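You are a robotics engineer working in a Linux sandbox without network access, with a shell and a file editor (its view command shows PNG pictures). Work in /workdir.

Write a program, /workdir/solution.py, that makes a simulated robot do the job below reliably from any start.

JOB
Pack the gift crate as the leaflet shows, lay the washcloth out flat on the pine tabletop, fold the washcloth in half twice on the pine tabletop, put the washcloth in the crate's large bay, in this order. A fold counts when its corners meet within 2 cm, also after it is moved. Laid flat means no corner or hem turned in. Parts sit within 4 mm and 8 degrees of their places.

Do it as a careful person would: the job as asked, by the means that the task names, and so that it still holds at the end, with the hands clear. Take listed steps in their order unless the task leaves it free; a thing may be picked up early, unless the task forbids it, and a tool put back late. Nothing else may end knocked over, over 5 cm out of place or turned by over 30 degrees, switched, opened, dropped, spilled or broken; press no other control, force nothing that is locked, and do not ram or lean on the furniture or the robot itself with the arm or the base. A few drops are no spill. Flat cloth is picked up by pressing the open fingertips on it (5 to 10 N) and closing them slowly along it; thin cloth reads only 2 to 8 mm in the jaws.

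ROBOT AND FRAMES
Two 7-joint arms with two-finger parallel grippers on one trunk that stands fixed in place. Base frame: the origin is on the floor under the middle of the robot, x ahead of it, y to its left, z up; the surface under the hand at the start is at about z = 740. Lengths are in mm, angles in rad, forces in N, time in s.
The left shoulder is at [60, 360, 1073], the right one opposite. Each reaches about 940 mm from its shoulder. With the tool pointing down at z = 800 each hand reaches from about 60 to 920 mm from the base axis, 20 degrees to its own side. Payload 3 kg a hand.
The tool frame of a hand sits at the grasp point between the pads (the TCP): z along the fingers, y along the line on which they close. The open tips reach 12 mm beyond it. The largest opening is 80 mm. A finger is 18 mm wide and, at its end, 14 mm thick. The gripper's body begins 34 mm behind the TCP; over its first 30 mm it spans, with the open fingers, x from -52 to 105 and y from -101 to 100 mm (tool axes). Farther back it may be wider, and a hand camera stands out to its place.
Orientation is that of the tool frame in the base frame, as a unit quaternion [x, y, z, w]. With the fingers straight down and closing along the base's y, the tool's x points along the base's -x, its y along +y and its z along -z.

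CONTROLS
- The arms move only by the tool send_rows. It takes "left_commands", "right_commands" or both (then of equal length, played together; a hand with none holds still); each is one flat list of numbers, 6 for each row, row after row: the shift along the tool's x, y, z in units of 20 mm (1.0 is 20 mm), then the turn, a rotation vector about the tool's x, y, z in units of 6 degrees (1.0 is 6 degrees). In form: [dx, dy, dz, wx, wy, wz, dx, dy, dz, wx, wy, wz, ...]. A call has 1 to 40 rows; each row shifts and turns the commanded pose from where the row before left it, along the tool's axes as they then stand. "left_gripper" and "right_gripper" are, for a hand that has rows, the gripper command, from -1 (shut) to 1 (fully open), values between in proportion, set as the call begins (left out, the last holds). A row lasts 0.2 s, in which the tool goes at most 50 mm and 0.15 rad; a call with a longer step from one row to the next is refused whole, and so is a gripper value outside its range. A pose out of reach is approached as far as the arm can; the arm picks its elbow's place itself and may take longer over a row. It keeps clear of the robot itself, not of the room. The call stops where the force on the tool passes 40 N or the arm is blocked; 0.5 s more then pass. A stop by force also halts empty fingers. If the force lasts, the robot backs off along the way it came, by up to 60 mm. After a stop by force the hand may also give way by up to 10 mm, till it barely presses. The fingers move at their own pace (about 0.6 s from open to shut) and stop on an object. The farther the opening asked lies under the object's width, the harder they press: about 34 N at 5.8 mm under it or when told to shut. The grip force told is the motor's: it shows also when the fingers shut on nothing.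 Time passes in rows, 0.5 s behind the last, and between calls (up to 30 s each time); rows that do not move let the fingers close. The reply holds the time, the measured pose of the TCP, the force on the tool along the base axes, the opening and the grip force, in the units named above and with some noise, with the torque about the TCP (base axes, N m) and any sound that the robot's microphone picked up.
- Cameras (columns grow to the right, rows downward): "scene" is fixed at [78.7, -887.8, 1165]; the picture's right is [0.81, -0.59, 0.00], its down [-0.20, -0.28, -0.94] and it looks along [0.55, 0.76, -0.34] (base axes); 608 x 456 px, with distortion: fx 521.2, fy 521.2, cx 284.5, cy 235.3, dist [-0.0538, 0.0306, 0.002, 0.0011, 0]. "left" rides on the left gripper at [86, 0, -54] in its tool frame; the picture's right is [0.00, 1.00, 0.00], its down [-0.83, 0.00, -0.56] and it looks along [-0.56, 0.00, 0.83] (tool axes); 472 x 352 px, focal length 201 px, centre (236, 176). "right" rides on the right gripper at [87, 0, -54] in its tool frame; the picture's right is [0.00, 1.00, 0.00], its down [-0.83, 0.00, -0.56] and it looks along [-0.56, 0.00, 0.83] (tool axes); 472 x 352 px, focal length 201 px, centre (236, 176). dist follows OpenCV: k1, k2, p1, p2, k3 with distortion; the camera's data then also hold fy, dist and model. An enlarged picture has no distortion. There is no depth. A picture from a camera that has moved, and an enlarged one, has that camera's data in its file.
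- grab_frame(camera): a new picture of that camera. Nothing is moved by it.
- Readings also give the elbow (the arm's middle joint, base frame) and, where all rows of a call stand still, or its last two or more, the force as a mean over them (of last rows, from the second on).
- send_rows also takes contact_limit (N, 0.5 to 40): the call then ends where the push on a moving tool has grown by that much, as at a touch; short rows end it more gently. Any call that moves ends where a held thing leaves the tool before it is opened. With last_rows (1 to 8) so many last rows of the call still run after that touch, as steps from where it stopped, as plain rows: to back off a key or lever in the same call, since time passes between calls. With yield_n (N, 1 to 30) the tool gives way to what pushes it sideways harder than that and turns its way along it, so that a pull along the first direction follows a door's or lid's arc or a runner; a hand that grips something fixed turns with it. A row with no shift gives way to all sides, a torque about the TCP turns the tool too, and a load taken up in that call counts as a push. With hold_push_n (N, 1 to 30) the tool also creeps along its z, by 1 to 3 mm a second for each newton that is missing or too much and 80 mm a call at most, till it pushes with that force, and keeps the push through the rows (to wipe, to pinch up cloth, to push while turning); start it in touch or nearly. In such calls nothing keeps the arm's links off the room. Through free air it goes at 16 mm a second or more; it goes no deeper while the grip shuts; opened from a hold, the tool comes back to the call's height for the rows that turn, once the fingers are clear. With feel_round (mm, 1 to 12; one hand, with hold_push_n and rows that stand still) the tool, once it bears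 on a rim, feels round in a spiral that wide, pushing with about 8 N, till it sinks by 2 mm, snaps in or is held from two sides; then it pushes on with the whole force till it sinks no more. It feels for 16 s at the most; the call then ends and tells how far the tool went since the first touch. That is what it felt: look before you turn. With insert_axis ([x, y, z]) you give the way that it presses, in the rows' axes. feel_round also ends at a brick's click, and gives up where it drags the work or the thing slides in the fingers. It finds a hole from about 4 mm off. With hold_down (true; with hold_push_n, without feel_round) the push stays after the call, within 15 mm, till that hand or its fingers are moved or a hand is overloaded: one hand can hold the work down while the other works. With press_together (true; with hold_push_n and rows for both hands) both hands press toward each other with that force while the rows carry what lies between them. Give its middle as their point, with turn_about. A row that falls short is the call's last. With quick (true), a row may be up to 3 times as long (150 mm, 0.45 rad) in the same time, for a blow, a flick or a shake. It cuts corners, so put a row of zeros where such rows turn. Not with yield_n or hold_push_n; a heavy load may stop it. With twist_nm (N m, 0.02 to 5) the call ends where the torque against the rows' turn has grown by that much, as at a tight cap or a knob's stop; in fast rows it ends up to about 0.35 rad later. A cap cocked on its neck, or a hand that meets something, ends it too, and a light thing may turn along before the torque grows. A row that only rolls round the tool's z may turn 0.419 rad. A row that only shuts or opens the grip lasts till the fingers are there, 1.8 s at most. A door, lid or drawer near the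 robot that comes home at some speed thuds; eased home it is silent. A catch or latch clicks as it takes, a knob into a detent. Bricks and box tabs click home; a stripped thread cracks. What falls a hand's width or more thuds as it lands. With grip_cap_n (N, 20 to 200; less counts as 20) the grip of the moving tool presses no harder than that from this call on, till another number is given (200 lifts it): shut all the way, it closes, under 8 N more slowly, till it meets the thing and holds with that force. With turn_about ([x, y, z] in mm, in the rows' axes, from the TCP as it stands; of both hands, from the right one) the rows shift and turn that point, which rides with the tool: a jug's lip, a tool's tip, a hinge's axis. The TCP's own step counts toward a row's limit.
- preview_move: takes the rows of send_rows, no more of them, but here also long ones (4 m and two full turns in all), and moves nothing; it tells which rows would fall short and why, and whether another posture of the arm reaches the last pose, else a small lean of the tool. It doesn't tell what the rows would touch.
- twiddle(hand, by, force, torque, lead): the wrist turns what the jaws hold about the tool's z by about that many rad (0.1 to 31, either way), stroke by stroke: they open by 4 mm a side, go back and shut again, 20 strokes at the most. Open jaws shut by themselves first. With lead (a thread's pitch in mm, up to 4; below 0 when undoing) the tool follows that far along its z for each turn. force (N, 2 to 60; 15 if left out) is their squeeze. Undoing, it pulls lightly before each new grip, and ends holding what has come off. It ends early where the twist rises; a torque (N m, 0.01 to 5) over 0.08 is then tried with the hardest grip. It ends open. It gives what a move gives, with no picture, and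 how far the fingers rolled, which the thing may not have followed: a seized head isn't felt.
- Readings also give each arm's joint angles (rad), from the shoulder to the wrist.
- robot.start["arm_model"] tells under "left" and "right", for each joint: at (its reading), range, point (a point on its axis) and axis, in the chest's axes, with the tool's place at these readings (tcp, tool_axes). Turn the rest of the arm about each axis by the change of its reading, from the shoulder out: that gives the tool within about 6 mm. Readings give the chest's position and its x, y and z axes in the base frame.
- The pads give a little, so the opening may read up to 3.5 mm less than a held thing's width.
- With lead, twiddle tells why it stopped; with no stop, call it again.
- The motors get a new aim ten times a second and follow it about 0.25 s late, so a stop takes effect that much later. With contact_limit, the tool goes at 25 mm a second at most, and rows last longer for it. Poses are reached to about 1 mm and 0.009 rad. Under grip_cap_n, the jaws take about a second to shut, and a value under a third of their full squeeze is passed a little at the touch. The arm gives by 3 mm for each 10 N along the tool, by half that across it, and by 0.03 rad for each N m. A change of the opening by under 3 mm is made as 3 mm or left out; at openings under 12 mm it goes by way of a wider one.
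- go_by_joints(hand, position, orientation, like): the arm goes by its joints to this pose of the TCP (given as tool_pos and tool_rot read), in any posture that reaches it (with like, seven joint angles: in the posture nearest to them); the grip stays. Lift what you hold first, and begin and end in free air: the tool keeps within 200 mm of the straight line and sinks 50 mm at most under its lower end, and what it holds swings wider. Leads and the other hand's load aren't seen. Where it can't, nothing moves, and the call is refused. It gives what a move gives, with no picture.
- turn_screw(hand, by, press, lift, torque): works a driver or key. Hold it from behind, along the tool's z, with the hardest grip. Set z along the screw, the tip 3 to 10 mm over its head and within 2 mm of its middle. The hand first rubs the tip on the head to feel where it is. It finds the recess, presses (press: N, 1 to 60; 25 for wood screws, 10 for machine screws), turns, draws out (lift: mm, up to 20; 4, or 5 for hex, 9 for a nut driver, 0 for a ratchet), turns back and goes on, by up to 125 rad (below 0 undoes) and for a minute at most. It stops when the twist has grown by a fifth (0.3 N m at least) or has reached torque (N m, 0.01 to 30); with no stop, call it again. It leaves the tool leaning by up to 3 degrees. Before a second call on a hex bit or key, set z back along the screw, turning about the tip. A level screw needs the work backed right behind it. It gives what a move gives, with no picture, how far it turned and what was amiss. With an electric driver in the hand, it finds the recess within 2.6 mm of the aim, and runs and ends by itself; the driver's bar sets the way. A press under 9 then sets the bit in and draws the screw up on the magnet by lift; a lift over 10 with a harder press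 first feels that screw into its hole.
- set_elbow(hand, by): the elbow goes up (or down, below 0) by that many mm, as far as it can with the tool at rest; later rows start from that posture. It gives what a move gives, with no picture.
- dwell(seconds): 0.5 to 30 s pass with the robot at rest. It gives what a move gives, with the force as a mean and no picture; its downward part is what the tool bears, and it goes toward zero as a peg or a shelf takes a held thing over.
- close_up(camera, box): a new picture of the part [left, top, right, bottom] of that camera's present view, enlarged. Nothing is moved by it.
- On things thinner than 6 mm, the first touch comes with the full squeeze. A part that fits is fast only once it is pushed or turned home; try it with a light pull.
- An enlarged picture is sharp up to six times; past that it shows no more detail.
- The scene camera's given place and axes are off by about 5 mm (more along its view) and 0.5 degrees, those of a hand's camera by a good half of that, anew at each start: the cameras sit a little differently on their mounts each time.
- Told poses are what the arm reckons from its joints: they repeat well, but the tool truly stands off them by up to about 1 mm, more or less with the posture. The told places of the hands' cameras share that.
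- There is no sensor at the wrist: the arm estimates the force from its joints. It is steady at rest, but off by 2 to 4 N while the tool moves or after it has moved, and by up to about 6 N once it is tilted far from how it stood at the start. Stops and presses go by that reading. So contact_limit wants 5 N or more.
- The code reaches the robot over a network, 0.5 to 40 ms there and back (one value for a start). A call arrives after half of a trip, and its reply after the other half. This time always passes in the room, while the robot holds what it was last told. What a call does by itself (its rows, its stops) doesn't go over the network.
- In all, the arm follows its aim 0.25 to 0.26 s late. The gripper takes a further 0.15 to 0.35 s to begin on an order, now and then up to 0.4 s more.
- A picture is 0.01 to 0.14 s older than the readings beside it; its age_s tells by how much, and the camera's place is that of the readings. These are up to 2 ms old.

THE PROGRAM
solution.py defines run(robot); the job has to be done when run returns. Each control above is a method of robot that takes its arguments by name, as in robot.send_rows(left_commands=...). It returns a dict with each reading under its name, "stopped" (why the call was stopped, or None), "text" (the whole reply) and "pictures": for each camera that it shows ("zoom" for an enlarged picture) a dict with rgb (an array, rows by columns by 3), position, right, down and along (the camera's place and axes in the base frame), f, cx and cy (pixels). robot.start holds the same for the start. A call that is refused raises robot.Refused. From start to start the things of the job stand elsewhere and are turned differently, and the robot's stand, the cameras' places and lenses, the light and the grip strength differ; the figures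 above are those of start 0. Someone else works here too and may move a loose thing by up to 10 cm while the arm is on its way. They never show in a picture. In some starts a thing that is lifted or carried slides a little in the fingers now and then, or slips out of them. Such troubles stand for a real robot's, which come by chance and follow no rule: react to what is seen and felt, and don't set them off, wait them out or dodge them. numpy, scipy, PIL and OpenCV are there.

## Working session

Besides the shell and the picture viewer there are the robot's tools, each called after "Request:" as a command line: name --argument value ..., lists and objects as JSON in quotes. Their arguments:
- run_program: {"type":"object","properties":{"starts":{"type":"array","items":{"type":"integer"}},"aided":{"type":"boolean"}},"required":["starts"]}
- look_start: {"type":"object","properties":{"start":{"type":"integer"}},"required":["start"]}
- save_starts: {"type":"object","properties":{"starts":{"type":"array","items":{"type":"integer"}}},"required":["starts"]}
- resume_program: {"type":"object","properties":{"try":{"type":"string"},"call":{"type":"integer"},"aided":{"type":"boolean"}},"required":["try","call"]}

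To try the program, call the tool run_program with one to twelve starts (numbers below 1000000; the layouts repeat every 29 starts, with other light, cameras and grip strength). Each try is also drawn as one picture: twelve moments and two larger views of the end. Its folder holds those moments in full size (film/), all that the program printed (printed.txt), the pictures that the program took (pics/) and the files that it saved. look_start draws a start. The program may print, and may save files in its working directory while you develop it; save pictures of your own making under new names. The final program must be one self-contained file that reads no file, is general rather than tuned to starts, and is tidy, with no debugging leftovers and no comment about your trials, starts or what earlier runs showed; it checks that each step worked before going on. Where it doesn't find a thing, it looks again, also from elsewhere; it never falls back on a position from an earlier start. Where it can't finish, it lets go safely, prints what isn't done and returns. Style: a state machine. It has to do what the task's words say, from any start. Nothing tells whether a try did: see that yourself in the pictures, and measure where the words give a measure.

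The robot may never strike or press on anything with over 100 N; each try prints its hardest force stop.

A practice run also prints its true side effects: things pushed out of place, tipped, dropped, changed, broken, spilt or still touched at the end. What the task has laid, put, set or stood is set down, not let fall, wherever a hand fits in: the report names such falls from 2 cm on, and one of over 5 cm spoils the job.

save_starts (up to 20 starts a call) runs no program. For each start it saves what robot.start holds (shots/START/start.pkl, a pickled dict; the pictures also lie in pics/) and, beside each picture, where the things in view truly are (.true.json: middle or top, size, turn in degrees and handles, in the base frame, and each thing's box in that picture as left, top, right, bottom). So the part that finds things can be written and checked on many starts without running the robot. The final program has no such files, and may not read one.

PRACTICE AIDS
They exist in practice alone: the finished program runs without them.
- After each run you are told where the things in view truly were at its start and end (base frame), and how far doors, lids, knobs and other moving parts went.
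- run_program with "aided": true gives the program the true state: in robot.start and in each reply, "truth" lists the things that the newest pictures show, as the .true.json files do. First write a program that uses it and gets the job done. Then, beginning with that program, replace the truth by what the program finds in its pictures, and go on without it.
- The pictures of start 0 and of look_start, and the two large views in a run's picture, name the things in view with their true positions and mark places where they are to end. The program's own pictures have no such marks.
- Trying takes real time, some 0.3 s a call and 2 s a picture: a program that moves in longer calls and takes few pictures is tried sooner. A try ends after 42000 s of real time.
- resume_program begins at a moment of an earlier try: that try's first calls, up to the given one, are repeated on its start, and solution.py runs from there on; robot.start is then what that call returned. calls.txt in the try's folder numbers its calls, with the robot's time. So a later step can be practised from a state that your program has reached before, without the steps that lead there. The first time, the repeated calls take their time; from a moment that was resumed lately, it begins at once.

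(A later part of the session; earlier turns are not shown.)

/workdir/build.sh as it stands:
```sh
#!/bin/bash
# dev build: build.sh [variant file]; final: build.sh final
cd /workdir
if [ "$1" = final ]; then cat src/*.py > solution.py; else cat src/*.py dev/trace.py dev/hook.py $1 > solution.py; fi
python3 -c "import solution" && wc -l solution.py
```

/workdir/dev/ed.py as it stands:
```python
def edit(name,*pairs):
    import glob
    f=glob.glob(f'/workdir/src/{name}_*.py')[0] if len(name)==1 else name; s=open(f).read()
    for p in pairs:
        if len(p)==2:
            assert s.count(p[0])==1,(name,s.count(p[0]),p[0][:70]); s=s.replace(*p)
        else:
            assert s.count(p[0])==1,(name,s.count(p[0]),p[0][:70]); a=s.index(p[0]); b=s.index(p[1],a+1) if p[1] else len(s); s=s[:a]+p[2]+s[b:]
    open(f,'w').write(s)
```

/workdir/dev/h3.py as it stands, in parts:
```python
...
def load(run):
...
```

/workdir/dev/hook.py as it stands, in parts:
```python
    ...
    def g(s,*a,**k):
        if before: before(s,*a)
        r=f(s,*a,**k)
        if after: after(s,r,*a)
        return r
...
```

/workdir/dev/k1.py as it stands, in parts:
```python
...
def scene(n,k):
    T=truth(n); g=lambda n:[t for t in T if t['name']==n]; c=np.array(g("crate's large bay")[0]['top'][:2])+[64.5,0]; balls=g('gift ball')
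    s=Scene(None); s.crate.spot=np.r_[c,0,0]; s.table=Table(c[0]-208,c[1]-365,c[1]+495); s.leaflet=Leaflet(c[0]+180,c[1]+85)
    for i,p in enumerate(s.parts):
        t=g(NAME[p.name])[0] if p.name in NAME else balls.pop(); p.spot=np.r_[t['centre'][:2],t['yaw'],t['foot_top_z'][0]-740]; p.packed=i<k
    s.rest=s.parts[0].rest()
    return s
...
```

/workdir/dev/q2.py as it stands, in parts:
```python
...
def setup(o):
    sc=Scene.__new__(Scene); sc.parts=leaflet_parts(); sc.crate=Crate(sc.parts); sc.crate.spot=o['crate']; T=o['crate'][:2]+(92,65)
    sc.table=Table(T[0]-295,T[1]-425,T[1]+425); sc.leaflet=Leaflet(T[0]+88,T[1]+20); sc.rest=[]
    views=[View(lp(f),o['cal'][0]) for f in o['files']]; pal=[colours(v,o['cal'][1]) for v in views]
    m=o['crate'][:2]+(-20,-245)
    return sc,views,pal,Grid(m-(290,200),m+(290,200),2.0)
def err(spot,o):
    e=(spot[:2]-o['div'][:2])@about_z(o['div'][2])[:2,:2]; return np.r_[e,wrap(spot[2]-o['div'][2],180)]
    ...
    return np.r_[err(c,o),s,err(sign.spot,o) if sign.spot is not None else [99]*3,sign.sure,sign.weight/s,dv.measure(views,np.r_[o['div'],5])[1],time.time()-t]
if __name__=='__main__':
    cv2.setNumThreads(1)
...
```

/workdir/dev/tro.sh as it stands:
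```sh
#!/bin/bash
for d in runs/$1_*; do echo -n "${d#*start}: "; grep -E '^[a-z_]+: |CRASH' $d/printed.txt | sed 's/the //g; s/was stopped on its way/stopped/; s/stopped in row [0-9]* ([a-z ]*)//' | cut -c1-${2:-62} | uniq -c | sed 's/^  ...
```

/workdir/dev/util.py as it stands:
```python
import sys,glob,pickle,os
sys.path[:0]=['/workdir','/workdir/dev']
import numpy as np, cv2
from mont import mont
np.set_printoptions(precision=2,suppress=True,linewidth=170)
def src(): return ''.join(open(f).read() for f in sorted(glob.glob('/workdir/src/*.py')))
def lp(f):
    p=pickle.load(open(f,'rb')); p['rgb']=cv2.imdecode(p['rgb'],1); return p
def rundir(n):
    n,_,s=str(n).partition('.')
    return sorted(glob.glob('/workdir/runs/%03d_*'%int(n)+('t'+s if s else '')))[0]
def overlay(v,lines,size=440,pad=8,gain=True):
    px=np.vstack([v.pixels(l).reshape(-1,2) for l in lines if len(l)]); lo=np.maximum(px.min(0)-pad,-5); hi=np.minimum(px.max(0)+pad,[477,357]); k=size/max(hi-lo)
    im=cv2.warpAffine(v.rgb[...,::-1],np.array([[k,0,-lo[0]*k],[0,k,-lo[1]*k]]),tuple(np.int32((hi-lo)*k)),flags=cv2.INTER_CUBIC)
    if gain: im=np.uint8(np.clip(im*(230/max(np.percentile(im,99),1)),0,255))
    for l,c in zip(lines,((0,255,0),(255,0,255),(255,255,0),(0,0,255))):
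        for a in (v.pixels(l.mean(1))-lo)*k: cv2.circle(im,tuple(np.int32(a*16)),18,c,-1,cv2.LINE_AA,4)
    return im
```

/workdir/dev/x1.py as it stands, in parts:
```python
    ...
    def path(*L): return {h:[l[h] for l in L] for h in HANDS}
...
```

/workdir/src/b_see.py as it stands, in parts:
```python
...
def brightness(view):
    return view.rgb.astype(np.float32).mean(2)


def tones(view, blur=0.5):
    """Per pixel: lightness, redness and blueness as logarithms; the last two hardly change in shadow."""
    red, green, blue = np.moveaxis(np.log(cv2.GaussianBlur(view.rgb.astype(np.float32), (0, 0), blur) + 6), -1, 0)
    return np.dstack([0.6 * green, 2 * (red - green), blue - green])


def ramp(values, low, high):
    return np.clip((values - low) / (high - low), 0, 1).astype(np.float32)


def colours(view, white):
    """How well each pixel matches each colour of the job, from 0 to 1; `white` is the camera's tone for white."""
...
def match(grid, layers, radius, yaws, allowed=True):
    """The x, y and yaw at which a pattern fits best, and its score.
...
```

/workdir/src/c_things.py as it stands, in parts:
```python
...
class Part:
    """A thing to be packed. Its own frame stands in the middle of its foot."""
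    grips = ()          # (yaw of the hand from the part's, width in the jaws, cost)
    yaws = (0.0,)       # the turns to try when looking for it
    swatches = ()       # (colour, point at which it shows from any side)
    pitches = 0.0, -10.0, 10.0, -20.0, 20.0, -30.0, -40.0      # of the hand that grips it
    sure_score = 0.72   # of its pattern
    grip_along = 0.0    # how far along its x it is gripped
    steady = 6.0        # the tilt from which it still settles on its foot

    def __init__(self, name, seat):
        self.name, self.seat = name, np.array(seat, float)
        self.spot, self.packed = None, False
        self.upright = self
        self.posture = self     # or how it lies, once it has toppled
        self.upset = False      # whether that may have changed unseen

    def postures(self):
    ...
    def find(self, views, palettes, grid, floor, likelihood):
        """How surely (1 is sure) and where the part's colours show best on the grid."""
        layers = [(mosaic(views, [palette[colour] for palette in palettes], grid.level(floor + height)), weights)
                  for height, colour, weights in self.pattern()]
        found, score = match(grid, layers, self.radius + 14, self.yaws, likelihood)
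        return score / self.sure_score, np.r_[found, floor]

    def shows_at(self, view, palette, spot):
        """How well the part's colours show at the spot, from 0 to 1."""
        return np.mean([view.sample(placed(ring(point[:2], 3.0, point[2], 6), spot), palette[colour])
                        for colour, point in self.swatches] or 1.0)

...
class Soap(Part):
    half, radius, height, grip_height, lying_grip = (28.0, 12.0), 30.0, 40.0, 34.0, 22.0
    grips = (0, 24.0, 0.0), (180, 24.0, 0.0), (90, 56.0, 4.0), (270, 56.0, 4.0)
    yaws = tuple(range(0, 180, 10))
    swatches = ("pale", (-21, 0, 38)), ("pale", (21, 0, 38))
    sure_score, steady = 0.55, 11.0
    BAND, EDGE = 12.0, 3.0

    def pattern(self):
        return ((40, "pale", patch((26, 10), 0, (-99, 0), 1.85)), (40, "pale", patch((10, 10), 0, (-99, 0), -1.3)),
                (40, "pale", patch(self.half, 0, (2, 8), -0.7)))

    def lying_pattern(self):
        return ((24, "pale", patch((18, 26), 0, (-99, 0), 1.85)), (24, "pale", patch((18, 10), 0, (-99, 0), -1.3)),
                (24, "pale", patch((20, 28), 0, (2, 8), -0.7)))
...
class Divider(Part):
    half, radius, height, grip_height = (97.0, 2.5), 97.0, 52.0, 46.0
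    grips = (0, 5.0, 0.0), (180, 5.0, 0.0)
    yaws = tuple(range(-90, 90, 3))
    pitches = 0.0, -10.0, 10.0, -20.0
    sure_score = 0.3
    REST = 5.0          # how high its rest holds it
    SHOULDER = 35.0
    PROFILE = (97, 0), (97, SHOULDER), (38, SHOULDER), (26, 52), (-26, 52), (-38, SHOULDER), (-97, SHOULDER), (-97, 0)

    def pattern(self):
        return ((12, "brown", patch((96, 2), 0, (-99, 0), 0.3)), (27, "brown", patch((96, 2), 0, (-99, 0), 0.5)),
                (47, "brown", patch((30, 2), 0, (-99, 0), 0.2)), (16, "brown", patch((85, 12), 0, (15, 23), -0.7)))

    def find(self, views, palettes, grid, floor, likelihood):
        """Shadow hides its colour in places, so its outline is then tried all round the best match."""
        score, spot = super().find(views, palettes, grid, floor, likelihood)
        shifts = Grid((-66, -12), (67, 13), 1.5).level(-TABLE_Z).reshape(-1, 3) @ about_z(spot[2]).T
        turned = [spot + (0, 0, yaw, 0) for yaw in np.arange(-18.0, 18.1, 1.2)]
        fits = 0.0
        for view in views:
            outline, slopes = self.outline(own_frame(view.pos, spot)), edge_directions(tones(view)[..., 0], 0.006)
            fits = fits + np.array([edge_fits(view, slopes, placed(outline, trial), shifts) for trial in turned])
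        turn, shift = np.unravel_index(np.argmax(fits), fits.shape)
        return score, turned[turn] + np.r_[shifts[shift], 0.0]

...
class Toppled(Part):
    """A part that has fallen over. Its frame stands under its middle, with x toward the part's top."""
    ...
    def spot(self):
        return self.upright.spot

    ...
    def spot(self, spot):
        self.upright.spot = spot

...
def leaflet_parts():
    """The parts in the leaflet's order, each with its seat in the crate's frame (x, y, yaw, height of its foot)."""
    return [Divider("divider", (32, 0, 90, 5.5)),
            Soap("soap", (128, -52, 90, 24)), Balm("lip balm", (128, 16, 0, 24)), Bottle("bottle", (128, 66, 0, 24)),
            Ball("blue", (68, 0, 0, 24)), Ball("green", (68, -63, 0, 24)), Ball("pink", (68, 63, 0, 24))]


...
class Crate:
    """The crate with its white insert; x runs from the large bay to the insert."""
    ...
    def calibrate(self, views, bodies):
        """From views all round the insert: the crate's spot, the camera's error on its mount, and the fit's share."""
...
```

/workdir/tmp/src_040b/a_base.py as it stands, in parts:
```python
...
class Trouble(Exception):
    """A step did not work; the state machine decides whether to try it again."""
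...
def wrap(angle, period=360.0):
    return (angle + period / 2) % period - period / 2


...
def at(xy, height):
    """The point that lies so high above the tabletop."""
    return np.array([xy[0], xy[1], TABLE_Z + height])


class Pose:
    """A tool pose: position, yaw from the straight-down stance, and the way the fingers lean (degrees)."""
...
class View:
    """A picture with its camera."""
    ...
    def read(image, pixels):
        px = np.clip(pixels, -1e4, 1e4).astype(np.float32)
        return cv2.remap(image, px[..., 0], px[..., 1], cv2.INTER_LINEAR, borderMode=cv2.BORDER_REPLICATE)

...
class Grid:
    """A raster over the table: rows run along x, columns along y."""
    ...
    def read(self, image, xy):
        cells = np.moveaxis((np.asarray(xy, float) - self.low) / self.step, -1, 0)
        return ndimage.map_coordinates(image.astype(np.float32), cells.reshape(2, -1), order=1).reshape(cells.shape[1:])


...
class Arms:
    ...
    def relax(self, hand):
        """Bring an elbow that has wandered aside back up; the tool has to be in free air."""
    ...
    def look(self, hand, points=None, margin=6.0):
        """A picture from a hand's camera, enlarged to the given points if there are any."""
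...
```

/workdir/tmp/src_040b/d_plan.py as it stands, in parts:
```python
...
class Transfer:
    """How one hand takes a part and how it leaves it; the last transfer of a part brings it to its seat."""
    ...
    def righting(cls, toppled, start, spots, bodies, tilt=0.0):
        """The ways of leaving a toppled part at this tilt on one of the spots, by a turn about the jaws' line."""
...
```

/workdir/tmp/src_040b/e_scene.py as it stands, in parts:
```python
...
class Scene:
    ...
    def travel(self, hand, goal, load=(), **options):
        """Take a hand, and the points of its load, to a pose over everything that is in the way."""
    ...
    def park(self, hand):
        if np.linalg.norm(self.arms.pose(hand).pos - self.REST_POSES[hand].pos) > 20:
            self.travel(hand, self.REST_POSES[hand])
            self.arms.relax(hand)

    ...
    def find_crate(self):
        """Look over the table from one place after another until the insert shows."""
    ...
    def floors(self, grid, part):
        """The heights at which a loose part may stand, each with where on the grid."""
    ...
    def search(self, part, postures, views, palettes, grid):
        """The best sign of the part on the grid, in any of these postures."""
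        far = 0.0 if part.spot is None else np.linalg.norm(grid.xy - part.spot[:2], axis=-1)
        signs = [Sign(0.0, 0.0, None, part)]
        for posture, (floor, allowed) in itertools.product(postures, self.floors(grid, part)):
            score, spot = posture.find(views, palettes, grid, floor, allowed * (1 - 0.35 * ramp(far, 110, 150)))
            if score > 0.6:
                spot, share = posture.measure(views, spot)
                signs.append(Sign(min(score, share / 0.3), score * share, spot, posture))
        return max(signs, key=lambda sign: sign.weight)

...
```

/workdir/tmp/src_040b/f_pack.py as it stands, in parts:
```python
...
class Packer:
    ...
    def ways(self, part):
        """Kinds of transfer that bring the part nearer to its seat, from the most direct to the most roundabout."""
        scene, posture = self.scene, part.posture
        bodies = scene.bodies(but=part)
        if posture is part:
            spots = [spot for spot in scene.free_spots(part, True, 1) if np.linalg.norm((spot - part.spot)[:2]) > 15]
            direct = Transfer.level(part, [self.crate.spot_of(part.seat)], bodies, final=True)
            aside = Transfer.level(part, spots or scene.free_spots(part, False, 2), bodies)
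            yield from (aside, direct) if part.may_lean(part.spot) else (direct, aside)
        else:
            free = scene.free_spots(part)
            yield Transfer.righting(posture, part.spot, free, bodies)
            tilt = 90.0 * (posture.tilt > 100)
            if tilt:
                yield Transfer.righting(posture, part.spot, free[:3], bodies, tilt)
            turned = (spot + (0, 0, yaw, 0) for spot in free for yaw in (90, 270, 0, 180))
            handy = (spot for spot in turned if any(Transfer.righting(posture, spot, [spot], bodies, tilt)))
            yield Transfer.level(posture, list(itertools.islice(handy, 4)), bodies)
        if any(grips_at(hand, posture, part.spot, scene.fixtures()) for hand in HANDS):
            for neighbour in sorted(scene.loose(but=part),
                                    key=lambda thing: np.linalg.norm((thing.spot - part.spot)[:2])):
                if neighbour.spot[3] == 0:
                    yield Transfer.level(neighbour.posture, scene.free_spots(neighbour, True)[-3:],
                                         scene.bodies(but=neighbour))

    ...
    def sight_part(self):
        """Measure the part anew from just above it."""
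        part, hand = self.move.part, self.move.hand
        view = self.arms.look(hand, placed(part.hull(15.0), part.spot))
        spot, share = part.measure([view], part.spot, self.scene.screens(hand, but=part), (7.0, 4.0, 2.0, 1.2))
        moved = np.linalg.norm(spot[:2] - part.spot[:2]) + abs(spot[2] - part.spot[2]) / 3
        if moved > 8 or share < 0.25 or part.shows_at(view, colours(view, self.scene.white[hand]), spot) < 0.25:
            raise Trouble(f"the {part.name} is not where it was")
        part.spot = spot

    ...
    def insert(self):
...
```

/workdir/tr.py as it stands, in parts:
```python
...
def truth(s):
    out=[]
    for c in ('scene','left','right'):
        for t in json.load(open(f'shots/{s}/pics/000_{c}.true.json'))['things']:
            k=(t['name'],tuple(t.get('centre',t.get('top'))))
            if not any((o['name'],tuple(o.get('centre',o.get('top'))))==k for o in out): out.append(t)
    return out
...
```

```bash
cd /workdir; grep -n '"brown"' src/*.py | cut -c1-120; cat > dev/q4.py <<'E'
import sys; sys.path.insert(0,'dev')
from q2 import *
def one(o):
    sc,views,pal,grid=setup(o); dv=sc.parts[0]; fl,al=sc.floors(grid,dv)[0]; out=[]
    grid=Grid(grid.low,grid.low+(580,400),3.0); fl,al=sc.floors(grid,dv)[0]
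    for lo,hi,b0,b1 in ((.04,.1,-.25,-.42),(.0,.1,-.25,-.42),(.01,.08,-.15,-.3),(-.02,.12,-.15,-.3)):
        P=[]
        for v in views:
            _,r,b=np.moveaxis(tones(v,1.0)-o['cal'][1],-1,0)
            P.append({'brown':ramp(r/2+.55*b,lo,hi)*ramp(b,b0,b1)*ramp(brightness(v),10,22)})
        s,c=Part.find(dv,views,P,grid,fl,al); out.append(np.r_[abs(err(c,o)),s])
    return out
if __name__=='__main__':
    cv2.setNumThreads(1)
    R=np.array(Pool(2).map(one,D))
    for k in range(R.shape[1]): print(k,[np.percentile(R[:,k],q,0).round(1).tolist() for q in (0,90,98,100)])
E
export OMP_NUM_THREADS=1 OPENBLAS_NUM_THREADS=1; time timeout 570 python3 dev/q4.py
```

```text
src/b_see.py:146:        "brown": ramp(rosy, 0.04, 0.1) * ramp(blueness, -0.25, -0.42) * lit,
src/c_things.py:289:        return ((12, "brown", patch((96, 2), 0, (-99, 0), 0.3)), (27, "brown", patch((96, 2), 0, (-9
src/c_things.py:290:                (47, "brown", patch((30, 2), 0, (-99, 0), 0.2)), (16, "brown", patch((85, 12), 0, (1
0 [[0.0, 0.0, 0.0, 0.6], [16.3, 6.1, 5.0, 2.0], [23.5, 6.9, 6.0, 2.2], [52.8, 8.2, 12.0, 2.2]]
1 [[0.0, 0.0, 0.0, 1.1], [5.9, 3.8, 3.0, 2.3], [17.4, 6.0, 5.7, 2.5], [25.0, 6.3, 6.0, 2.5]]
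2 [[0.0, 0.0, 0.0, 1.4], [5.9, 3.0, 3.0, 2.7], [17.6, 5.8, 5.0, 2.9], [22.0, 6.3, 6.0, 2.9]]
3 [[0.0, 0.0, 0.0, 1.1], [14.8, 3.3, 3.4, 1.9], [20.0, 7.6, 6.0, 2.0], [23.8, 8.3, 8.0, 2.0]]
real	2m26.844s
user	4m45.456s
sys	0m1.355s
```

```bash
cd /workdir && python3 - <<'E'
import glob,re,numpy as np,collections
S=collections.defaultdict(list)
for f in sorted(glob.glob('runs/0[234]*/printed.txt')):
    if int(f[5:8])<24: continue
    L=open(f).read().split('\n')
    for i,l in enumerate(L):
        if l.startswith('PLAN'):
            name=l.split()[1]
            for j in range(i+1,min(i+9,len(L))):
                if L[j].startswith('  meas'):
                    v=[float(x) for x in re.findall(r'-?\d+\.?\d*',L[j])]
                    if len(v)==9: S[name].append((v[8],f[5:17],np.round(np.subtract(v[4:7],v[:3]),1).tolist(),' '.join(x[:40] for x in L[j+1:j+16] if re.match(r'[a-z_]+: ',x))))
                    break
for k,v in S.items():
    print(k,len(v),np.percentile([x[0] for x in v],(0,5,10,25,50)).round(2))
for x in sorted(S['divider'])[:16]: print(x)
E
grep -h "^pick: \|^carry: \|^insert: \|^set_down: \|^put_back: " runs/0{23,26,30,31,40,41}_*/printed.txt | sed 's/stopped in row [0-9]* ([a-z ]*)//' | cut -c1-90 | sort | uniq -c | sort -rn | head -24
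```

```text
     15 pick: no grip fits the green ball
     14 carry: the right hand was stopped on its way: : the held thing left the tool; the commande
      8 insert: the bottle does not go in
      6 set_down: the right hand was stopped on its way: : the held thing left the tool; the comma
      6 insert: the lip balm does not go in
      5 pick: the blue ball is not where it was
      4 carry: the crate does not show where it was
      3 insert: the divider does not go in
      2 pick: the green ball is not where it was
      2 pick: the fingers met something above the divider
      1 set_down: the soap is not firmly in the jaws
      1 set_down: the left hand was stopped on its way: : the held thing left the tool; the comman
      1 put_back: the right hand was stopped on its way: : the held thing left the tool; the comma
      1 pick: the soap is not where it was
      1 pick: the pink ball is not where it was
      1 pick: the lip balm is not in the jaws
      1 pick: the divider is not where it was
      1 pick: the divider is not in the jaws
      1 pick: the divider is not firmly in the jaws
      1 pick: the blue ball is not firmly in the jaws
      1 insert: the pink ball does not go in
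      1 insert: the divider has jammed
      1 carry: the bottle is not in the jawsTraceback (most recent call last):
  File "<stdin>", line 8, in <module>
IndexError: list index out of range
```

```bash
cd /workdir && python3 - <<'E'
import glob,re,numpy as np,collections
S=collections.defaultdict(list); slips=[]
for f in sorted(glob.glob('runs/0[234]*/printed.txt')):
    if int(f[5:8])<19: continue
    L=open(f).read().split('\n'); name=None
    for i,l in enumerate(L):
        if l.startswith('PLAN ') and len(l.split())>1:
            name=l.split()[1]; plan=l
            for j in range(i+1,min(i+9,len(L))):
                if L[j].startswith('  meas'):
                    v=[float(x) for x in re.findall(r'-?\d+\.?\d*',L[j])]
                    if len(v)==9 and int(f[5:8])>23: S[name].append((v[8],f[5:17],np.round(np.subtract(v[4:7],v[:3]),1).tolist(),' '.join(x[:40] for x in L[j+1:j+16] if re.match(r'[a-z_]+: ',x))))
                    break
        if l.startswith('  #') and 'held thing left' in l and name in('blue','green','pink'):
            a=[x for x in L[max(0,i-8):i] if x.startswith('  #') and '[' in x and 'close' not in x][-1]
            p=lambda x:re.search(r'\] (\[[^\]]*\])',x)[1]
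            after=[x.strip()[12:] for x in L[i+1:i+14] if '~ gift ball' in x][:2]
            print(f[5:17],p(a),'->',p(l),re.search(r' l(\[[^\]]*\])',l)[1],re.search(r' g([\d.]+)',l)[1],after)
for k,v in S.items():
    print(k,len(v),np.percentile([x[0] for x in v],(0,5,10,25,50)).round(2))
for x in sorted(S['divider'])[:14]: print(x)
E
```

```text
020_start112 [631.8,-190.3,770.4] -> [632.6,-189.7,793.0] [9.4,-3.0] 37.2 ['[635, -211, 767] y20 t31', '[627, -250, 762] y-28 t114']
020_start112 [629.1,-248.4,772.0] -> [629.1,-248.4,794.3] [15.0,-13.7] 39.8 ['[625, -248, 762] y-26 t114', '[623, -264, 762] y-41 t114']
020_start112 [773.3,138.9,826.3] -> [629.6,-236.2,860.9] [14.4,-14.1] 0.0 ['[622, -99, 762] y3 t114']
020_start58/ [400.2,-240.8,793.3] -> [491.6,-200.7,833.4] [-12.1,15.9] 17.1 ['[444, -222, 765] y-70 t0']
024_start235 [460.9,-297.6,792.6] -> [488.6,-270.1,852.5] [-18.5,6.8] 41.7 ['[461, -298, 765] y-178 t0']
026_start243 [491.1,-297.0,792.8] -> [491.3,-296.7,801.3] [-14.1,14.2] 41.0 ['[490, -296, 765] y-86 t0']
026_start245 [475.7,-242.9,793.5] -> [673.4,-163.7,833.1] [-13.4,14.5] 41.6 ['[608, -214, 763] y-151 t71']
028_start241 [501.6,-332.6,792.2] -> [673.1,-50.6,872.5] [4.5,-7.8] 41.4 ['[647, -89, 771] y78 t0']
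030_start251 [515.3,-359.1,792.5] -> [556.6,-273.8,852.3] [-0.9,-4.3] 41.4 ['[591, -341, 764] y80 t72', '[586, -373, 763] y84 t71']
030_start251 [427.6,-422.4,794.1] -> [529.2,-305.9,853.8] [-14.3,14.0] 41.4 ['[501, -341, 765] y34 t0']
030_start252 [591.0,-364.6,793.9] -> [563.4,-97.8,834.3] [0.1,-0.1] 40.7 ['[557, -184, 769] y-168 t78', '[558, -182, 769] y-156 t71']
030_start258 [535.9,-234.5,793.0] -> [671.8,-110.9,872.5] [8.2,0.1] 41.6 ['[618, -132, 768] y-44 t114']
030_start261 [537.7,-323.6,793.2] -> [537.8,-323.4,798.7] [0.3,-10.1] 40.3 ['[536, -325, 765] y1 t0']
041_start303 [475.6,-243.1,793.4] -> [505.9,-231.1,853.0] [-6.4,18.7] 41.9 ['[291, -270, 29] y-19 t141', '[245, -208, 22] y145 t114']
divider 108 [0.35 0.64 0.72 0.85 0.96]
soap 107 [0.11 0.76 0.78 0.8  0.83]
lip 91 [0.4  0.68 0.71 0.76 0.8 ]
bottle 87 [0.02 0.6  0.65 0.69 0.74]
blue 62 [0.   0.56 0.61 0.64 0.69]
green 59 [0.   0.64 0.67 0.69 0.75]
pink 75 [0.   0.56 0.56 0.64 0.69]
(0.35, '041_start310', [-1.0, -5.4, 2.7], '')
(0.37, '041_start307', [-0.2, -2.3, 3.2], '')
(0.41, '024_start235', [0.1, 0.4, 1.0], '')
(0.54, '030_start252', [-0.1, -3.6, 1.5], 'pick: the fingers met something above th')
(0.59, '024_start200', [0.1, 0.6, 0.2], '')
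(0.63, '026_start249', [0.1, -6.0, 6.7], 'pick: the divider is not where it was')
(0.65, '024_start200', [0.2, 1.1, 0.3], '')
(0.67, '024_start200', [0.2, 1.4, 0.3], '')
(0.69, '024_start200', [0.2, 0.8, 0.3], '')
(0.69, '024_start232', [0.0, 0.2, -0.2], '')
(0.71, '026_start204', [0.0, -0.4, 0.3], '')
(0.72, '024_start200', [0.1, 0.8, 0.3], '')
(0.72, '024_start232', [0.0, -0.2, 0.0], '')
(0.76, '024_start200', [0.2, 1.1, 0.3], '')
```

```bash
cd /workdir && python3 - <<'E'
import sys; sys.path.insert(0,'dev')
from ed import edit
edit('b',('ramp(rosy, 0.04, 0.1) * ramp(blueness, -0.25, -0.42)','ramp(rosy, 0.01, 0.08) * ramp(blueness, -0.15, -0.3)'))
edit('c',('Grid((-66, -12), (67, 13), 1.5)','Grid((-48, -15), (49, 16), 1.5)'),('np.arange(-18.0, 18.1, 1.2)','np.arange(-12.0, 12.1, 1.2)'),
 ('''    sure_score = 0.72   # of its pattern
''','''    sure_score = 0.72   # of its pattern
    sure_share = 0.3    # of its outline
    reversible = False  # whether its top is just like its foot
'''),
 ('    sure_score = 0.3\n','    sure_score, sure_share = 0.4, 0.5\n'),
 ('    sure_score, steady = 0.55, 11.0\n','    sure_score, steady, reversible = 0.55, 11.0, True\n'))
edit('e',('min(score, share / 0.3)','min(score, share / posture.sure_share)'))
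edit('f',('''            yield Transfer.righting(posture, part.spot, free, bodies)
''','''            yield Transfer.righting(posture, part.spot, free, bodies)
            if part.reversible:
                part.spot = part.spot + (0, 0, 180, 0)
                yield Transfer.righting(posture, part.spot, free, bodies)
'''),('share < 0.25 or part.shows_at(view, colours(view, self.scene.white[hand]), spot) < 0.25:','share < 0.8 * part.sure_share or part.shows_at(view, palette, spot) < 0.25:'),
('''        moved = np.linalg.norm(spot[:2] - part.spot[:2]) + abs(spot[2] - part.spot[2]) / 3
''','''        moved = np.linalg.norm(spot[:2] - part.spot[:2]) + abs(spot[2] - part.spot[2]) / 3
        palette = colours(view, self.scene.white[hand])
'''))
E
cat > dev/q5.py <<'E'
import sys; sys.path.insert(0,'dev')
from h3 import *
from multiprocessing import Pool
def unpack(d):
    v=View.__new__(View); vars(v).update(d); v.rgb=cv2.imdecode(d['rgb'],1); return v
ST=[(f[5:17],s) for f in sorted(glob.glob('runs/041_*/stages.pkl')) for s in pickle.load(open(f,'rb'))]
def crate_at(s):
    cr=Crate(leaflet_parts())
    for p in cr.parts[:s['k']]: p.packed=True
    return cr
def one(a):
    name,s=a; cr=crate_at(s); out=[]
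    for d in s['views']:
        cr.spot=s['spot']+(60,70,5,0); v=unpack(d); grid=Grid((330,-480),(960,380),2.0)
        r=cr.find(v,grid) if cr.find.__code__.co_argcount==3 else cr.find(v,grid,s['white'])
        out.append(None if r is None else np.round((r-s['spot'])[:3]).astype(int).tolist())
    return name,s['k'],out
if __name__=='__main__':
    cv2.setNumThreads(1)
    R=Pool(2).map(one,ST); n=0
    for name,k,out in R:
        bad=[o is None or max(map(abs,o[:2]))>4 or abs(o[2])>2 for o in out]; n+=len(out)
        if any(bad): print(name,k,out)
    print(n)
E
export OMP_NUM_THREADS=1 OPENBLAS_NUM_THREADS=1; time python3 dev/q5.py
```

```text
041_start101 7 [[0, -2, 0], [-4, -4, 0], [-74, 196, 2]]
041_start307 1 [[0, 7, 0]]
041_start316 6 [[-76, 316, -2], [2, 0, 0], [2, 2, -2]]
041_start316 7 [[0, -2, 0], [0, -2, 0], [-72, 288, -28]]
67
real	0m51.513s
user	1m32.483s
sys	0m0.924s
```

```bash
cd /workdir && python3 - <<'E'
import sys; sys.path.insert(0,'dev')
from ed import edit
edit('c',('''    def find(self, view, grid):
        """Where the insert shows best on the grid, or None."""''','''    def find(self, view, grid, allowed):
        """Where the insert shows best on the allowed part of the grid, or None."""'''),
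 ('np.arange(-30.0, 31.0, 2.0))','np.arange(-30.0, 31.0, 2.0), allowed)'))
edit('e',('''    def find_crate(self):
        """Look over''','''    def calibrate(''','''    def find_crate(self, attempt):
        """Look over the table from one place after another until the insert shows; once known, it does not go far."""
        grid = Grid((330, -480), (960, 380), 2.0)
        near = not self.calibrated or np.linalg.norm(grid.xy - self.crate.spot[:2], axis=-1) < 140
        self.park("left")
        for xy in np.roll(self.LOOKOUTS, -attempt, 0):
            self.travel("right", Pose(at(xy, 340)), gap=80)
            self.arms.relax("right")
            view = self.arms.look("right")
            spot = self.crate.find(view, grid, near)
            if spot is not None:
                self.crate.spot = spot
                return view
        raise Trouble("the crate is nowhere to be seen")

'''),('''    CLOSE = 190.0 ''','''    LOOKOUTS = (620, -120), (690, -20), (540, -220), (690, -260), (540, 20)
    CLOSE = 190.0 '''))
edit('i',('''        scene = self.scene
        views = [scene.find_crate(), self.arms.look("left")]
''','''        scene, stood = self.scene, self.scene.crate.spot
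        views = [scene.find_crate(self.troubles[self.find_crate]), self.arms.look("left")]
'''),('''                raise Trouble("the crate does not show clearly")''','''                scene.crate.spot = stood
                raise Trouble("the crate does not show clearly")'''))
E
sed -i "s/r=cr.find(v,grid) if .*/r=cr.find(v,grid,np.linalg.norm(grid.xy-cr.spot[:2],axis=-1)<140)/" dev/q5.py
export OMP_NUM_THREADS=1 OPENBLAS_NUM_THREADS=1; python3 dev/q5.py;  timeout 480 python3 dev/q2.py
```

```text
041_start101 7 [[0, -2, 0], [-4, -4, 0], [6, 8, -8]]
041_start307 1 [[0, 7, 0]]
67
coarse a,c,yaw,score | fine a,c,yaw,sure,share | share at truth, time
0 [-4.82 -1.71 -1.    1.02 -2.45 -1.72 -0.6   1.02  0.51  0.51  2.67]
5 [-2.08 -1.05 -0.44  1.53 -1.79 -1.18 -0.39  1.18  0.61  0.61  2.79]
50 [-0.5   0.03  0.    1.85  0.38  0.07  0.16  1.47  0.74  0.74  3.09]
95 [1.   1.48 1.   2.11 2.2  1.32 0.69 1.77 0.9  0.9  3.37]
100 [2.04 3.19 1.2  2.22 3.05 2.52 0.81 1.94 0.97 0.97 3.51]
030_start252 [-1.03  2.08  0.    1.02 -0.41  2.4   0.45  1.02  0.81  0.81  2.78]
030_start256 [-0.26  2.99  0.2   2.15  0.06  2.51 -0.32  1.79  0.9   0.9   2.95]
032_start285 [ 0.23  3.19  0.2   2.11 -0.16  2.52 -0.05  1.79  0.9   0.9   2.93]
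```

```bash
cd /workdir && cat > dev/q6.py <<'E'
import sys; sys.path.insert(0,'dev')
from q2 import *
N={'soap':'guest soap','lip balm':'lip balm','bottle':'bubble bath bottle'}
def one(o):
    sc,views,pal,grid=setup(o); out=[]; P=[lp(f) for f in o['files']]
    for part in sc.parts[1:]:
        T=[t for p in P for t in truth(p,N.get(part.name,'gift ball'))]
        s=sc.search(part,[part],views,pal,grid)
        if s.spot is None or not T: out.append([99,0,0,len(T)]); continue
        t=min(T,key=lambda t:np.linalg.norm(s.spot[:2]-t['centre'][:2]))
        out.append([np.linalg.norm(s.spot[:2]-t['centre'][:2]),abs(wrap(s.spot[2]-t['yaw'],180))*(part.name=='soap'),s.sure,len(T)])
    return out
if __name__=='__main__':
    cv2.setNumThreads(1)
    R=np.array(Pool(2).map(one,D))
    for k,p in enumerate(leaflet_parts()[1:]):
        print(p.name,[np.percentile(R[:,k,:3],q,0).round(2).tolist() for q in (0,5,50,100)])
        for o,r in zip(D,R[:,k]):
            if r[0]>4 or r[1]>5 or r[2]<0.8: print('   ',o['d'][5:],r.round(2))
E
export OMP_NUM_THREADS=1 OPENBLAS_NUM_THREADS=1; time timeout 570 python3 dev/q6.py
```

```text
soap [[0.12, 0.02, 1.48], [0.24, 0.04, 1.52], [1.14, 0.64, 1.64], [2.31, 5.12, 1.86]]
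    028_start239 [2.27 5.12 1.74 2.  ]
lip balm [[0.07, 0.0, 0.91], [0.34, 0.0, 0.95], [1.12, 0.0, 1.15], [3.8, 0.0, 1.53]]
bottle [[0.07, 0.0, 0.9], [0.31, 0.0, 1.07], [1.19, 0.0, 1.26], [8.05, 0.0, 1.34]]
    025_start234 [7.55 0.   1.05 2.  ]
    032_start284 [5.05 0.   1.03 2.  ]
    033_start292 [8.05 0.   0.98 2.  ]
blue ball [[0.12, 0.0, 1.32], [0.31, 0.0, 1.35], [1.36, 0.0, 1.39], [3.37, 0.0, 1.39]]
green ball [[0.18, 0.0, 1.33], [0.26, 0.0, 1.36], [1.01, 0.0, 1.39], [2.82, 0.0, 1.39]]
pink ball [[0.14, 0.0, 1.38], [0.35, 0.0, 1.38], [0.9, 0.0, 1.39], [2.54, 0.0, 1.39]]
real	2m13.107s
user	4m15.515s
sys	0m1.783s
```

```bash
cd /workdir && python3 - <<'E'
import glob,re,numpy as np,collections
n=0; carried=collections.Counter(); lost=collections.Counter()
for f in sorted(glob.glob('runs/0[1234]*/printed.txt')):
    if int(f[5:8])<19: continue
    L=open(f).read().split('\n'); name=None
    for i,l in enumerate(L):
        if l.startswith('PLAN ') and len(l.split())>1: name=l.split()[1]; carried[name]+=1
        if l.startswith(('check_crate','SHAPE')): name=None
        if l.startswith('  #') and 'held thing left' in l: lost[name]+=1
        if l.startswith('  #') and 'held thing left' in l and name=='divider':
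            a=[x for x in L[max(0,i-8):i] if x.startswith('  #') and '[' in x and 'close' not in x][-1]
            p=lambda x:re.search(r'\] (\[[^\]]*\])',x)[1]
            after=[x.strip()[15:] for x in L[i+1:i+14] if '~ crate divider' in x][:2]
            print(f[5:17],p(a),'->',p(l),re.search(r' g([\d.]+)',l)[1],after)
print(carried,lost)
E
cat runs/0{23,31,40}_*/printed.txt | grep -c "held thing left"
```

```text
019_start58/ [565.2,-239.9,813.3] -> [565.3,-239.4,818.5] 0.0 []
019_start58/ [567.3,-239.9,813.1] -> [650.8,-57.5,842.6] 0.0 [' [652, -44, 804] y-90 t2']
020_start122 [594.7,-222.4,813.3] -> [594.8,-222.3,819.5] 0.0 []
030_start251 [555.9,-279.0,791.5] -> [555.7,-279.2,814.1] 0.0 [' [554, -280, 771] y2 t2', ' [554, -279, 771] y2 t0']
041_start310 [687.7,-127.2,844.5] -> [686.4,-128.5,826.3] 0.0 [' [688, -107, 790] y-89 t11']
Counter({'divider': 189, 'soap': 154, 'bottle': 129, 'lip': 113, 'pink': 112, 'blue': 84, 'green': 79}) Counter({'soap': 11, 'green': 7, None: 7, 'divider': 5, 'pink': 5, 'lip': 5, 'bottle': 2, 'blue': 2})
4
```

```bash
cd /workdir && cat dev/v4.py dev/v5.py | cut -c1-200; cat dev/k1.py | cut -c1-200; cat dev/s1.sh
```

```text
def topple(J,p,turn,rng):
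    S,P=J.scene,J.packer; B=S.bodies(but=p); w=2*p.half[0]; G=[g for g in p.grips if g[1]==w]; opts=[]
    takes=grips_at('right',p,p.spot,B,[16],range(-30,35,5),G)
    for spot in S.free_spots(p,False,3):
        for sg in (-1,1):
            L=grips_at('right',p,spot,B,[16],{q+sg*turn for q,_ in takes},[(y,w,0) for y in range(0,360,30)])
            opts+=[Transfer('right',p,spot,g,t,l) for g in takes for t in takes[g] for l in L.get((g[0]+sg*turn,w),())]
    if not opts: print('NOTOPPLE',p.name,turn); return
    P.move=m=min(opts,key=lambda m:m.cost+4*np.cos(np.radians(m.leave.yaw-rng))); P.pick(); P.carry_to(m.leave.shifted(UP*22)); P.lower(m.leave.shifted(UP*-1)); ax=np.diff(P.held([(0,0,0),(0,0,1)]),ax
    c=P.held([(0,0,p.height/2)])[0]; P.release(w+16); v=S.view_of('right',rectangle(c[:2],(70,70),760),90,200)
    T=[t for t in J.arms.robot.last if t['name'].endswith(p.name.split()[-1])]; t=min(T,key=lambda t:np.linalg.norm(t['centre']-c),default=None)
    print('TOPPLED',p.name,turn,'az',round(bearing(ax)),c,t and (t['centre'],t['yaw'],t['tilt']))
    if t:
        p.spot=np.r_[t['centre'][:2],bearing(ax),0]
        if t['tilt']>20: p.posture=Toppled(p)
        for tu,pi in ((0,0),(90,0),(180,0),(60,25)):
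            try: S.view_of('right',placed(p.posture.hull(25),p.spot),tu,150,pi)
            except Trouble as e: print(e)
def variant(J,n):
    rng=np.random.default_rng(n)
    def pick():
        S=J.scene; S.rest=S.parts[0].rest()
        for k in (3,4,5,6,2,1):
            try: topple(J,S.parts[k],55 if k<4 else [[20,25,30,35],[40,45,55,65],[75,85,90,95]][k-4][n%4],rng.uniform(0,360))
            except Trouble as e: print('FAILED',e); J.packer.put_back()
        print('SURVEY'); S.survey(); S.survey(0)
    J.pick=pick
def topple(J,p,turn,rng):
    S,P=J.scene,J.packer; B=S.bodies(but=p); w=2*p.half[0]; G=[g for g in p.grips if g[1]==w]; opts=[]
    takes=grips_at('right',p,p.spot,B,[16],range(-30,35,5),G)
    for spot in S.free_spots(p,False,3):
        for sg in (-1,1):
            L=grips_at('right',p,spot,B,[16],{q+sg*turn for q,_ in takes},[(y,w,0) for y in range(0,360,30)])
            opts+=[Transfer('right',p,spot,g,t,l) for g in takes for t in takes[g] for l in L.get((g[0]+sg*turn,w),())]
    if not opts: print('NOTOPPLE',p.name,turn); return
    P.move=m=min(opts,key=lambda m:m.cost+4*np.cos(np.radians(m.leave.yaw-rng))); P.pick(); P.carry_to(m.leave.shifted(UP*22)); P.lower(m.leave.shifted(UP*-1)); ax=np.diff(P.held([(0,0,0),(0,0,1)]),ax
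    c=P.held([(0,0,p.height/2)])[0]; P.release(w+16); v=S.view_of('right',rectangle(c[:2],(70,70),760),90,200)
    T=[t for t in J.arms.robot.last if t['name'].endswith(p.name.split()[-1])]; t=min(T,key=lambda t:np.linalg.norm(t['centre']-c),default=None)
    print('TOPPLED',p.name,turn,'az',round(bearing(ax)),c,t and (t['centre'],t['yaw'],t['tilt']))
    if t:
        p.spot=np.r_[t['centre'][:2],bearing(ax),0]
        if t['tilt']>20: p.posture=Toppled(p)
def variant(J,n):
    rng=np.random.default_rng(n); real=J.pick; first=[1]
    @functools.wraps(real)
    def pick():
        if not first: return real()
        first.pop(); S=J.scene; S.rest=S.parts[0].rest(); K=(1+n%3,4+n//3%3)
        for k in K:
            try: topple(J,S.parts[k],55 if k<4 else [30,45,75,88][n%4],rng.uniform(0,360))
            except Trouble as e: print('FAILED',e); J.packer.put_back()
        for k in K: S.parts[k].upset=True
        return J.find_crate
    J.pick=pick; J.spread=J.finish
# offline: how often can a toppled part be righted
import sys; sys.path.insert(0,'dev')
from util import *
from tr import truth
import time
exec(src())
NAME={'divider':'crate divider','soap':'guest soap','lip balm':'lip balm','bottle':'bubble bath bottle'}
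def scene(n,k):
    T=truth(n); g=lambda n:[t for t in T if t['name']==n]; c=np.array(g("crate's large bay")[0]['top'][:2])+[64.5,0]; balls=g('gift ball')
    s=Scene(None); s.crate.spot=np.r_[c,0,0]; s.table=Table(c[0]-208,c[1]-365,c[1]+495); s.leaflet=Leaflet(c[0]+180,c[1]+85)
    for i,p in enumerate(s.parts):
        t=g(NAME[p.name])[0] if p.name in NAME else balls.pop(); p.spot=np.r_[t['centre'][:2],t['yaw'],t['foot_top_z'][0]-740]; p.packed=i<k
    s.rest=s.parts[0].rest()
    return s
def one(a):
    n,k=a; rng=np.random.default_rng(n*10+k); s=scene(n,k); p=s.parts[k]; t=p.posture=Toppled(p) if k<4 else ToppledBall(p,rng.choice([71,90,114,114])); B=s.bodies(but=p)
    for _ in range(999):
        u=rng.random()**2; xy=p.spot[:2]*(1-u)+s.crate.spot_of(p.seat)[:2]*u+rng.normal(0,25,2)
        t.spot=np.r_[xy,rng.uniform(0,360),5*(box_distance(xy-s.crate.spot[:2],Crate.HALF)<0)]
        h=placed(t.hull(),t.spot); h[:,2]=750
        if clearance(h,B[1:]).min()>(0 if k<4 else -5) and s.table.holds(h).all(): break
    t0=time.process_time(); P=Packer(s); r='%d%s:'%(t.tilt,'b' if t.spot[3] else '')
    for _ in range(6):
        m=P.plan()
        if not m:
            B=s.bodies(but=p); F=s.free_spots(p); q=p.posture
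            r+='-[fix%d fix8:%d all%d free%d ri%d bay%d @%s]'%(sum(len(grips_at(h,q,p.spot,s.fixtures())) for h in HANDS),sum(len(grips_at(h,q,p.spot,s.fixtures())) for h in HANDS),sum(len(grips_at(h,
               sum(any(Transfer.righting(q,f+(0,0,90,0),[f],B)) for f in F) if q is not p else -1,len(s.free_spots(p,True)),np.int32(p.spot-s.crate.spot)[:3]); break
        if m.final: break
        if m.part is m.part.upright: r+='n'; m.part.spot=m.goal; continue
        turn=abs(m.leave.lean@heading(m.leave.yaw)-m.pitch)
        if turn<1: r+='s'; p.spot=m.goal
        elif turn<30:
            top=m.leave.rot@m.take.rot.T@np.r_[heading(p.spot[2]),0]; r+='h'; p.spot=np.r_[m.goal[:2],bearing(top),0]; p.posture=ToppledBall(p,90)
        else: r+='R'; p.spot=m.goal; p.posture=p
    else: r+='!'
    return r,time.process_time()-t0
if __name__=='__main__':
    from multiprocessing import Pool
    for k in eval(sys.argv[1]):
        R=Pool(2).map(one,[(n,k) for n in range(0,29,2)]); print(k,' '.join(r for r,_ in R),'cpu %.1f'%max(t for _,t in R))
#!/bin/bash
for d in runs/$1_*; do echo "${d#*start}: $(grep -E '^(FLAT|FOLD2|TWIST|BAY|[a-z_]+: )' $d/printed.txt | sed 's/ top [0-9.]*//; s/: it did not work.*/!/; s/a move with the washcloth//; s/; the commanded.*//' | tr '\n' '|' | cut -c1-${2:-300})"; done
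```

```bash
cd /workdir && sed 's/K=(1+n%3,4+n\/\/3%3)/K=(1,)/' dev/v5.py > dev/v9.py && ./build.sh dev/v9.py && cat > dev/s2.sh <<'E'
#!/bin/bash
# s2.sh RUN: plans, troubles and result per start
for d in runs/$1_*; do echo "${d#*start}: $(grep -E '^(PLAN.*Toppled|PLAN$|TOPPLED|NOTOPPLE|CRASH|FAILED|BAY|Not done|[a-z_]+: )' $d/printed.txt | sed -E 's/^PLAN (.*) Toppled[a-zA-Z]* (left|right) (-?[0-9]+) .*-> -?[0-9]+ (-?[0-9]+) .*/T(\1 \3>\4)/; s/^TOPPLED ([a-z]*).*/top \1/; s/the (right|left) hand was stopped.*held thing.*/SLIP/; s/^BAY.* max/BAY/; s/ top [0-9.]*$//; s/^(Not done: [a-z]+).*/\1/' | tr '\n' '|' | cut -c1-${2:-400})"; done
E
chmod +x dev/s2.sh
```

```text
2455 solution.py
```

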